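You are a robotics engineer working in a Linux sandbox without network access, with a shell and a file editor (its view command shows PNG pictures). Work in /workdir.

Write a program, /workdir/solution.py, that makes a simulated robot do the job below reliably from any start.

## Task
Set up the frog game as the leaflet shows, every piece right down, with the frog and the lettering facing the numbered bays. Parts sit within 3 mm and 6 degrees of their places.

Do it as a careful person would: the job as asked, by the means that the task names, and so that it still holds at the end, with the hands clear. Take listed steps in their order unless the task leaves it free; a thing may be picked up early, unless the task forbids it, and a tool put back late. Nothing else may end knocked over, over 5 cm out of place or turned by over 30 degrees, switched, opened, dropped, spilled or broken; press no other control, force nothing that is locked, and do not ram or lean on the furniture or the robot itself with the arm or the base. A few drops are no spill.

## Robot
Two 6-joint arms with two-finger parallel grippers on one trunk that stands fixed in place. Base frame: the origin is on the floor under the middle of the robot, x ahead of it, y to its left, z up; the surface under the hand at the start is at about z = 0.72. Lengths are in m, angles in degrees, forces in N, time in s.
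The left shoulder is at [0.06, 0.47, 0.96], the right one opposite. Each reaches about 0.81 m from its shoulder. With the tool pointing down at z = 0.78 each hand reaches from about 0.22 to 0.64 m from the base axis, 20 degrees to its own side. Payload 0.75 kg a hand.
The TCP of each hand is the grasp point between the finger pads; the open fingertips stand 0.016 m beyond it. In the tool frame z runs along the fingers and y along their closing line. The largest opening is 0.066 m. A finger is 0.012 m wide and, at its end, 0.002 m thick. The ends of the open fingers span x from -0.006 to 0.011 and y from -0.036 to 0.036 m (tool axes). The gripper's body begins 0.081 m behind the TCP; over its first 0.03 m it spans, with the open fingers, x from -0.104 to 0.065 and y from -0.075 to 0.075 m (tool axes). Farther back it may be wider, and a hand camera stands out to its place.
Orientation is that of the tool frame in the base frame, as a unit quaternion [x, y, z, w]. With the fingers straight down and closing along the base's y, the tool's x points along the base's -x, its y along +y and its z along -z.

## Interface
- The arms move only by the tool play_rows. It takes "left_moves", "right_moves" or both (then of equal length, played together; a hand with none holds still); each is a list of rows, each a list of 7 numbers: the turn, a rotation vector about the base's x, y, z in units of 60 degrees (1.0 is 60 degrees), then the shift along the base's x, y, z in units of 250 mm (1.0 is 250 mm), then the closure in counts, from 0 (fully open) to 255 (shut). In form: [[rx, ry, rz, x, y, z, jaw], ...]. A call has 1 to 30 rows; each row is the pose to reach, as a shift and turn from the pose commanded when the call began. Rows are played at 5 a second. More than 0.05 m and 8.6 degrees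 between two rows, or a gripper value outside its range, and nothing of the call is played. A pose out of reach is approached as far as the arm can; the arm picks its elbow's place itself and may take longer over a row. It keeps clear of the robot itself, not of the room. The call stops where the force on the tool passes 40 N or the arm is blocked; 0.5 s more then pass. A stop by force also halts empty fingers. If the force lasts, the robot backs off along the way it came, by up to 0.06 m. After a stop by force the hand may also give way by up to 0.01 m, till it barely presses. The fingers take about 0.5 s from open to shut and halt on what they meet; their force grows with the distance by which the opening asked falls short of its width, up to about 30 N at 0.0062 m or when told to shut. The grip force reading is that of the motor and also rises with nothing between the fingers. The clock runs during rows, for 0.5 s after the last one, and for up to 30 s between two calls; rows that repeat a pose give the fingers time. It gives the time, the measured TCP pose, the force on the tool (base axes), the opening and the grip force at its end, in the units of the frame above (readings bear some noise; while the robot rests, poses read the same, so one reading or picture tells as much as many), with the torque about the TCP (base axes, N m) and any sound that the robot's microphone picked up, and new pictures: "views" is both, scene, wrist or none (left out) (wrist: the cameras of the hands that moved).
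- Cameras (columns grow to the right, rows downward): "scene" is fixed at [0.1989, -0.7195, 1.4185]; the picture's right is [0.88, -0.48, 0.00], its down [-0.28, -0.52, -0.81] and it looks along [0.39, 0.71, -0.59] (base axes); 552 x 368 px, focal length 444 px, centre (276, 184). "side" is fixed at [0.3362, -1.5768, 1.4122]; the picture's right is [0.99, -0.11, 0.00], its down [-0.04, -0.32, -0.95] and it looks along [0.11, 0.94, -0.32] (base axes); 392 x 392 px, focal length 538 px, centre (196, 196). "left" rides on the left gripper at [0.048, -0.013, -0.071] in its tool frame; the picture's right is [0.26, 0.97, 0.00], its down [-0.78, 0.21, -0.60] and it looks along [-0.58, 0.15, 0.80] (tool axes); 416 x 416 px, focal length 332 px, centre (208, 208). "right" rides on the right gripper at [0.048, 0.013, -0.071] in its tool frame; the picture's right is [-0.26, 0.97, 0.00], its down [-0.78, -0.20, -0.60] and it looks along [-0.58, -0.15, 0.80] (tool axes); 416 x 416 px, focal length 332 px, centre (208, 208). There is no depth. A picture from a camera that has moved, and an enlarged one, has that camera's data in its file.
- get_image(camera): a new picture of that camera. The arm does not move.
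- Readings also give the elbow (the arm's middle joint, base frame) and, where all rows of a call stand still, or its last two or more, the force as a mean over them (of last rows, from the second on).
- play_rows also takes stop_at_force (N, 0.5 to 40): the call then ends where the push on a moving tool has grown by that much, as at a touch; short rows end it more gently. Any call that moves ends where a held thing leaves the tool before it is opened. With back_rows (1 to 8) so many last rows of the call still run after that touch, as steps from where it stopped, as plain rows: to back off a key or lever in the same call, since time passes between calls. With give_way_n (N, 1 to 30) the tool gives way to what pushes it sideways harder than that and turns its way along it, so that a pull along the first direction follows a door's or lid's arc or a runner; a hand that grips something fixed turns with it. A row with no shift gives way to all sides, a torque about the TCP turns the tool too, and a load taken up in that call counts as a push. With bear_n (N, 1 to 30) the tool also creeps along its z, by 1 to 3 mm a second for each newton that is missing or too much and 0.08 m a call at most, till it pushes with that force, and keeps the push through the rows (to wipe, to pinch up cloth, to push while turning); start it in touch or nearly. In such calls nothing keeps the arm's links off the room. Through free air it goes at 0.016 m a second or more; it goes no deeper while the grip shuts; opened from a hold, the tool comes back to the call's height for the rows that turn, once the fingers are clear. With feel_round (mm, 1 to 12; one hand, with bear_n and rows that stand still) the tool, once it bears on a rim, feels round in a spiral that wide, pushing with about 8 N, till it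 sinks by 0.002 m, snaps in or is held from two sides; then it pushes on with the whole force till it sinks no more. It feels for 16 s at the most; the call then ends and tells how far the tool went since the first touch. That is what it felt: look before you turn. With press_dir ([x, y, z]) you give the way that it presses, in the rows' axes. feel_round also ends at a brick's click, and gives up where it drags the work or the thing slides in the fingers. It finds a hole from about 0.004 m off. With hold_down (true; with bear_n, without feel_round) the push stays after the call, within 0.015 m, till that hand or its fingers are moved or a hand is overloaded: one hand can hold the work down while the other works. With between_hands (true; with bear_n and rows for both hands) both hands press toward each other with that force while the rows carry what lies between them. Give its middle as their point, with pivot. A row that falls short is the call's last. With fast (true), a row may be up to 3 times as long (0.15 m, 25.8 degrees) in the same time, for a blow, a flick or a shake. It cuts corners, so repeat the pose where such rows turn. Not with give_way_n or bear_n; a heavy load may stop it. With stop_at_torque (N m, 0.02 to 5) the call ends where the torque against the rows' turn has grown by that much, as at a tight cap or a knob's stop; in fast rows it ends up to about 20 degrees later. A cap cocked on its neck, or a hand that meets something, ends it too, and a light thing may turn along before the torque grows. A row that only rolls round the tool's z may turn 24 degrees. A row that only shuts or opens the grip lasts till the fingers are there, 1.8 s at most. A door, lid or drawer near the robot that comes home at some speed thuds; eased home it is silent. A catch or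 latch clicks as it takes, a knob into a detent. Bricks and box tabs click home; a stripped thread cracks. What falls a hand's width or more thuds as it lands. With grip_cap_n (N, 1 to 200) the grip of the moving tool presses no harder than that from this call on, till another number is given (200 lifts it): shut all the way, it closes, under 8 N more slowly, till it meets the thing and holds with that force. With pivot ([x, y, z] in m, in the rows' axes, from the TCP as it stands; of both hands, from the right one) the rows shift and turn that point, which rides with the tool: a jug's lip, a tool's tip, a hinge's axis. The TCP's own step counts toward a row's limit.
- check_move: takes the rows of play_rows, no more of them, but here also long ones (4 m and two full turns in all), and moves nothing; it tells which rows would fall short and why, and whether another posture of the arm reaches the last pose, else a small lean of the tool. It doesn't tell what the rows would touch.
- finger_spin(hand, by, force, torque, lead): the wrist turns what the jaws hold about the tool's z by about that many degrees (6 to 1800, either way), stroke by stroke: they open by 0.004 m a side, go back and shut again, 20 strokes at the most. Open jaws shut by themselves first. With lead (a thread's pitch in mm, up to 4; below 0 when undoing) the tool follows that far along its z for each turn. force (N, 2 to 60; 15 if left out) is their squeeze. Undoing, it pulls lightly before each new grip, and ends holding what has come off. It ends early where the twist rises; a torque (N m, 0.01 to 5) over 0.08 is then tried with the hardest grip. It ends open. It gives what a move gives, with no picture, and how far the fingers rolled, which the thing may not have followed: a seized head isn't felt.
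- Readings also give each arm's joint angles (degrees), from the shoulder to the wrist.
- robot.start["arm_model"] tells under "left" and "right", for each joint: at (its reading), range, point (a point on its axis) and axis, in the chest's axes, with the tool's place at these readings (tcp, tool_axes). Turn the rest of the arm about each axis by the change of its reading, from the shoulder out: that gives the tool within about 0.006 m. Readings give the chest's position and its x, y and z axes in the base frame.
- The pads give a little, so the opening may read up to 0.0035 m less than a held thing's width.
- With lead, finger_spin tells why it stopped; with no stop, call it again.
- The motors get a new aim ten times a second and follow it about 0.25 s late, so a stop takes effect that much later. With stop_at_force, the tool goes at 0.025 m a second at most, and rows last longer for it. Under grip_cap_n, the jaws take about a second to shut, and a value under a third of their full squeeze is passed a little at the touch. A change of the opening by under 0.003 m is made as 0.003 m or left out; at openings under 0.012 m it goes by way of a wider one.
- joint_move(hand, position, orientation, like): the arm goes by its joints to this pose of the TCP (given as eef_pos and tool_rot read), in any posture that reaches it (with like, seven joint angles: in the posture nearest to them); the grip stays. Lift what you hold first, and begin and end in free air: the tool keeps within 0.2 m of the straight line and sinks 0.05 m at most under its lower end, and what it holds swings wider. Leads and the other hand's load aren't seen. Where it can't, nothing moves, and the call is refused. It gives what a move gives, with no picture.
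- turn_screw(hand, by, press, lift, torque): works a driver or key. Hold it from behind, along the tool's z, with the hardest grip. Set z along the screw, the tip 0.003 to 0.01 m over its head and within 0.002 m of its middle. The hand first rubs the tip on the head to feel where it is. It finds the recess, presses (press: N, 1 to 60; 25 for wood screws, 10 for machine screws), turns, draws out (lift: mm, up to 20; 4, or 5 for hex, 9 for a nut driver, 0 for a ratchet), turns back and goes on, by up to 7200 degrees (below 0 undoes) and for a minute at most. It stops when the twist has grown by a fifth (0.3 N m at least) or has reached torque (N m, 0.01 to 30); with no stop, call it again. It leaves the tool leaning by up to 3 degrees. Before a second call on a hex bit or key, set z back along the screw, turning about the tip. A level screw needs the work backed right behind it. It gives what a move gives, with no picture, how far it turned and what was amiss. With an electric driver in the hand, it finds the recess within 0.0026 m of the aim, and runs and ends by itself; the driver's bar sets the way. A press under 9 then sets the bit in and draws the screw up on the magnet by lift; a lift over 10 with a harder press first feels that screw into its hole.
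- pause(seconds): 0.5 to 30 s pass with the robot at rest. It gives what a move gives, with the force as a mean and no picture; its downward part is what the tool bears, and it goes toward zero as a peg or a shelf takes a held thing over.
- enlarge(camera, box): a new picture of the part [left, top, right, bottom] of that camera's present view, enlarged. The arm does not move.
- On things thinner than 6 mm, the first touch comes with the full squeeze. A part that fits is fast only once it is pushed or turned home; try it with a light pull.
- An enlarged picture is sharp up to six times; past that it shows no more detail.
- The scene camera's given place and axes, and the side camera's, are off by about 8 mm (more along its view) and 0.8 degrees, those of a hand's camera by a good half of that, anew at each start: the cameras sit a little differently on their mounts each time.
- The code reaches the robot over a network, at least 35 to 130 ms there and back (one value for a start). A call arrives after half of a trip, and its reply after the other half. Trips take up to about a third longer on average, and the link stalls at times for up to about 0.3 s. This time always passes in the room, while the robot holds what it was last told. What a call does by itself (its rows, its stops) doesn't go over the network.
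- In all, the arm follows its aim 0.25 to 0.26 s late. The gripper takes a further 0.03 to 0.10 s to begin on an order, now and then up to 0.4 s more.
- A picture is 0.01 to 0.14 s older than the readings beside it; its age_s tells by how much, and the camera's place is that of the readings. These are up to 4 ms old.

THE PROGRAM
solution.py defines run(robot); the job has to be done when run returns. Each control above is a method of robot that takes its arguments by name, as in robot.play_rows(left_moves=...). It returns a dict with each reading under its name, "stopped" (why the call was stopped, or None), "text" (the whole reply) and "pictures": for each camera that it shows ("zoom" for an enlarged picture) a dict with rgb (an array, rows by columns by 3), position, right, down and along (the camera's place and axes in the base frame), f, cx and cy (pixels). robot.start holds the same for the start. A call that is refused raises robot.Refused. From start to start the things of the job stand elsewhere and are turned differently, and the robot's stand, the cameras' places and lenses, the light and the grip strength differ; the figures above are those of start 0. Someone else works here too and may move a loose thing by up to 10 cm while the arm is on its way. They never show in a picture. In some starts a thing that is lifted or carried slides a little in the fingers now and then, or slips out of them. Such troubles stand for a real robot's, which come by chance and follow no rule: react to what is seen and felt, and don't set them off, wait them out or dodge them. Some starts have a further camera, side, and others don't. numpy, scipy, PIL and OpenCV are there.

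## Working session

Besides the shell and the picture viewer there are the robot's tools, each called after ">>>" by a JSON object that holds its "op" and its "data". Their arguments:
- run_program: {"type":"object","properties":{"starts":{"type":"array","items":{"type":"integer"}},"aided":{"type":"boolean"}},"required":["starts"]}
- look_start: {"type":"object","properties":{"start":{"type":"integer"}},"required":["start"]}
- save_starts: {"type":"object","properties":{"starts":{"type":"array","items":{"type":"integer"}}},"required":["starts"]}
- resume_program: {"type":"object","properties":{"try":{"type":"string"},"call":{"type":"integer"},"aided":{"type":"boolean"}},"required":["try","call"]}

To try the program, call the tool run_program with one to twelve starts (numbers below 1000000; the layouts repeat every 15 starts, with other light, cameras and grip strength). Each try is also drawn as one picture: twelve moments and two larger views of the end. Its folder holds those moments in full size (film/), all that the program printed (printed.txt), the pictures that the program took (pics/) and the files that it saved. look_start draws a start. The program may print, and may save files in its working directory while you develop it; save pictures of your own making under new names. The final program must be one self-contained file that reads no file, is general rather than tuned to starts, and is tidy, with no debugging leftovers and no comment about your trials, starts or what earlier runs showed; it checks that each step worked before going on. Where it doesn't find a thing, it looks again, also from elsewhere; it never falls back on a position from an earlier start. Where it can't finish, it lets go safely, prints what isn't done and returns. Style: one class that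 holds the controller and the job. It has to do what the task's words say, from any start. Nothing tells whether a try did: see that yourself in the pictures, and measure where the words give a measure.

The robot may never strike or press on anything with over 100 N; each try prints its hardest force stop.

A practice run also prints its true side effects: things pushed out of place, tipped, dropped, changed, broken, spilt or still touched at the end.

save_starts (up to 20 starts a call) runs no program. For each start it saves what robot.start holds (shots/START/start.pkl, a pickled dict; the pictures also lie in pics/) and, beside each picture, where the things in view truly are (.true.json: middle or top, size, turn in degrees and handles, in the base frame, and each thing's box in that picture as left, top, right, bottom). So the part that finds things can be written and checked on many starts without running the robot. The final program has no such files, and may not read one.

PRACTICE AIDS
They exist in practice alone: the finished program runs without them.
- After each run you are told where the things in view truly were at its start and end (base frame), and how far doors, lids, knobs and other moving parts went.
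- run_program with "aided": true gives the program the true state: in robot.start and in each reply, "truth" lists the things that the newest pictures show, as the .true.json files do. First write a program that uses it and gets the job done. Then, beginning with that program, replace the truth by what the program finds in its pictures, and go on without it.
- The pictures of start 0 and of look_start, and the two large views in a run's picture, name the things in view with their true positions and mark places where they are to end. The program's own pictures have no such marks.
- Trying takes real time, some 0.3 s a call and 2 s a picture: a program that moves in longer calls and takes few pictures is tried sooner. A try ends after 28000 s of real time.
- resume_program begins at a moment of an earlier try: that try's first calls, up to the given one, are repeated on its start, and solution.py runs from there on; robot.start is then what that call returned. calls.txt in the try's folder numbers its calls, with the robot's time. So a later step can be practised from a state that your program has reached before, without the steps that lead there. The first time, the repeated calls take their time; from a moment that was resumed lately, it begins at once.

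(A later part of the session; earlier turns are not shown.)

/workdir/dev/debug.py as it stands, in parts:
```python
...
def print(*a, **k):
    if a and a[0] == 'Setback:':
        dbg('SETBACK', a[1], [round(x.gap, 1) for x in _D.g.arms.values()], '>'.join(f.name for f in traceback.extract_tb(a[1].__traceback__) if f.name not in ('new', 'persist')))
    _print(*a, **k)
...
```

```bash
cd /workdir; python3 - <<'E'
import glob,cv2,numpy as np,os
rows=[]
for s,c in ((409,78),(417,216)):
    L=[l.split() for l in open(f'runs/055_start{s}/calls.txt')]
    shots=[l for l in L if l[-1] in('get_image','enlarge')];F=[f for f in sorted(glob.glob(f'runs/055_start{s}/pics/*.png')) if not os.path.basename(f).startswith('000')]
    k=sum(int(l[0])<c for l in shots);print(s,len(shots),len(F),k)
    rows.append(np.hstack([cv2.putText(cv2.resize(cv2.imread(F[i]),(210,210)),f'{s} {shots[i][1]}s',(4,16),0,.5,(0,0,255),2) for i in range(k-2,k+4)]))
cv2.imwrite('tmp/m.png',np.vstack(rows))
E
```

```text
409 168 168 24
417 145 145 71
```

View /workdir/tmp/m.png

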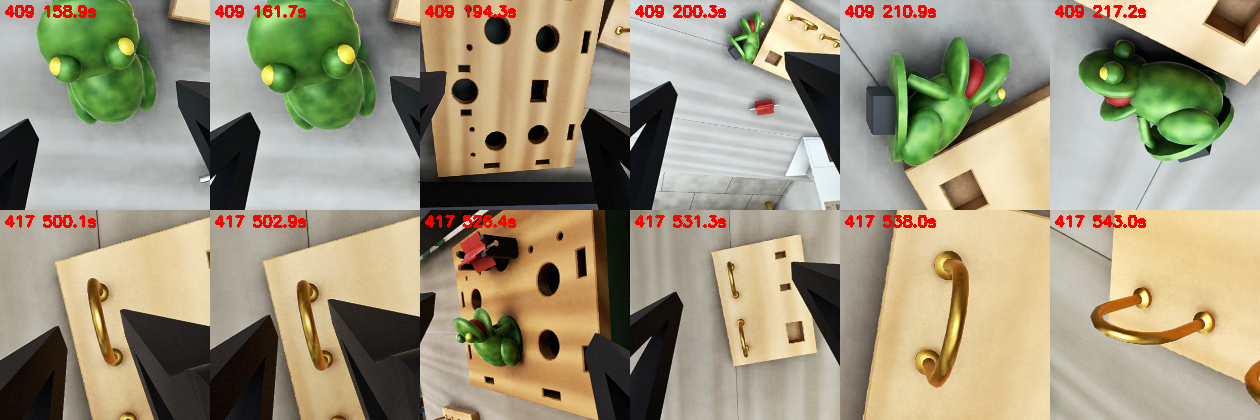

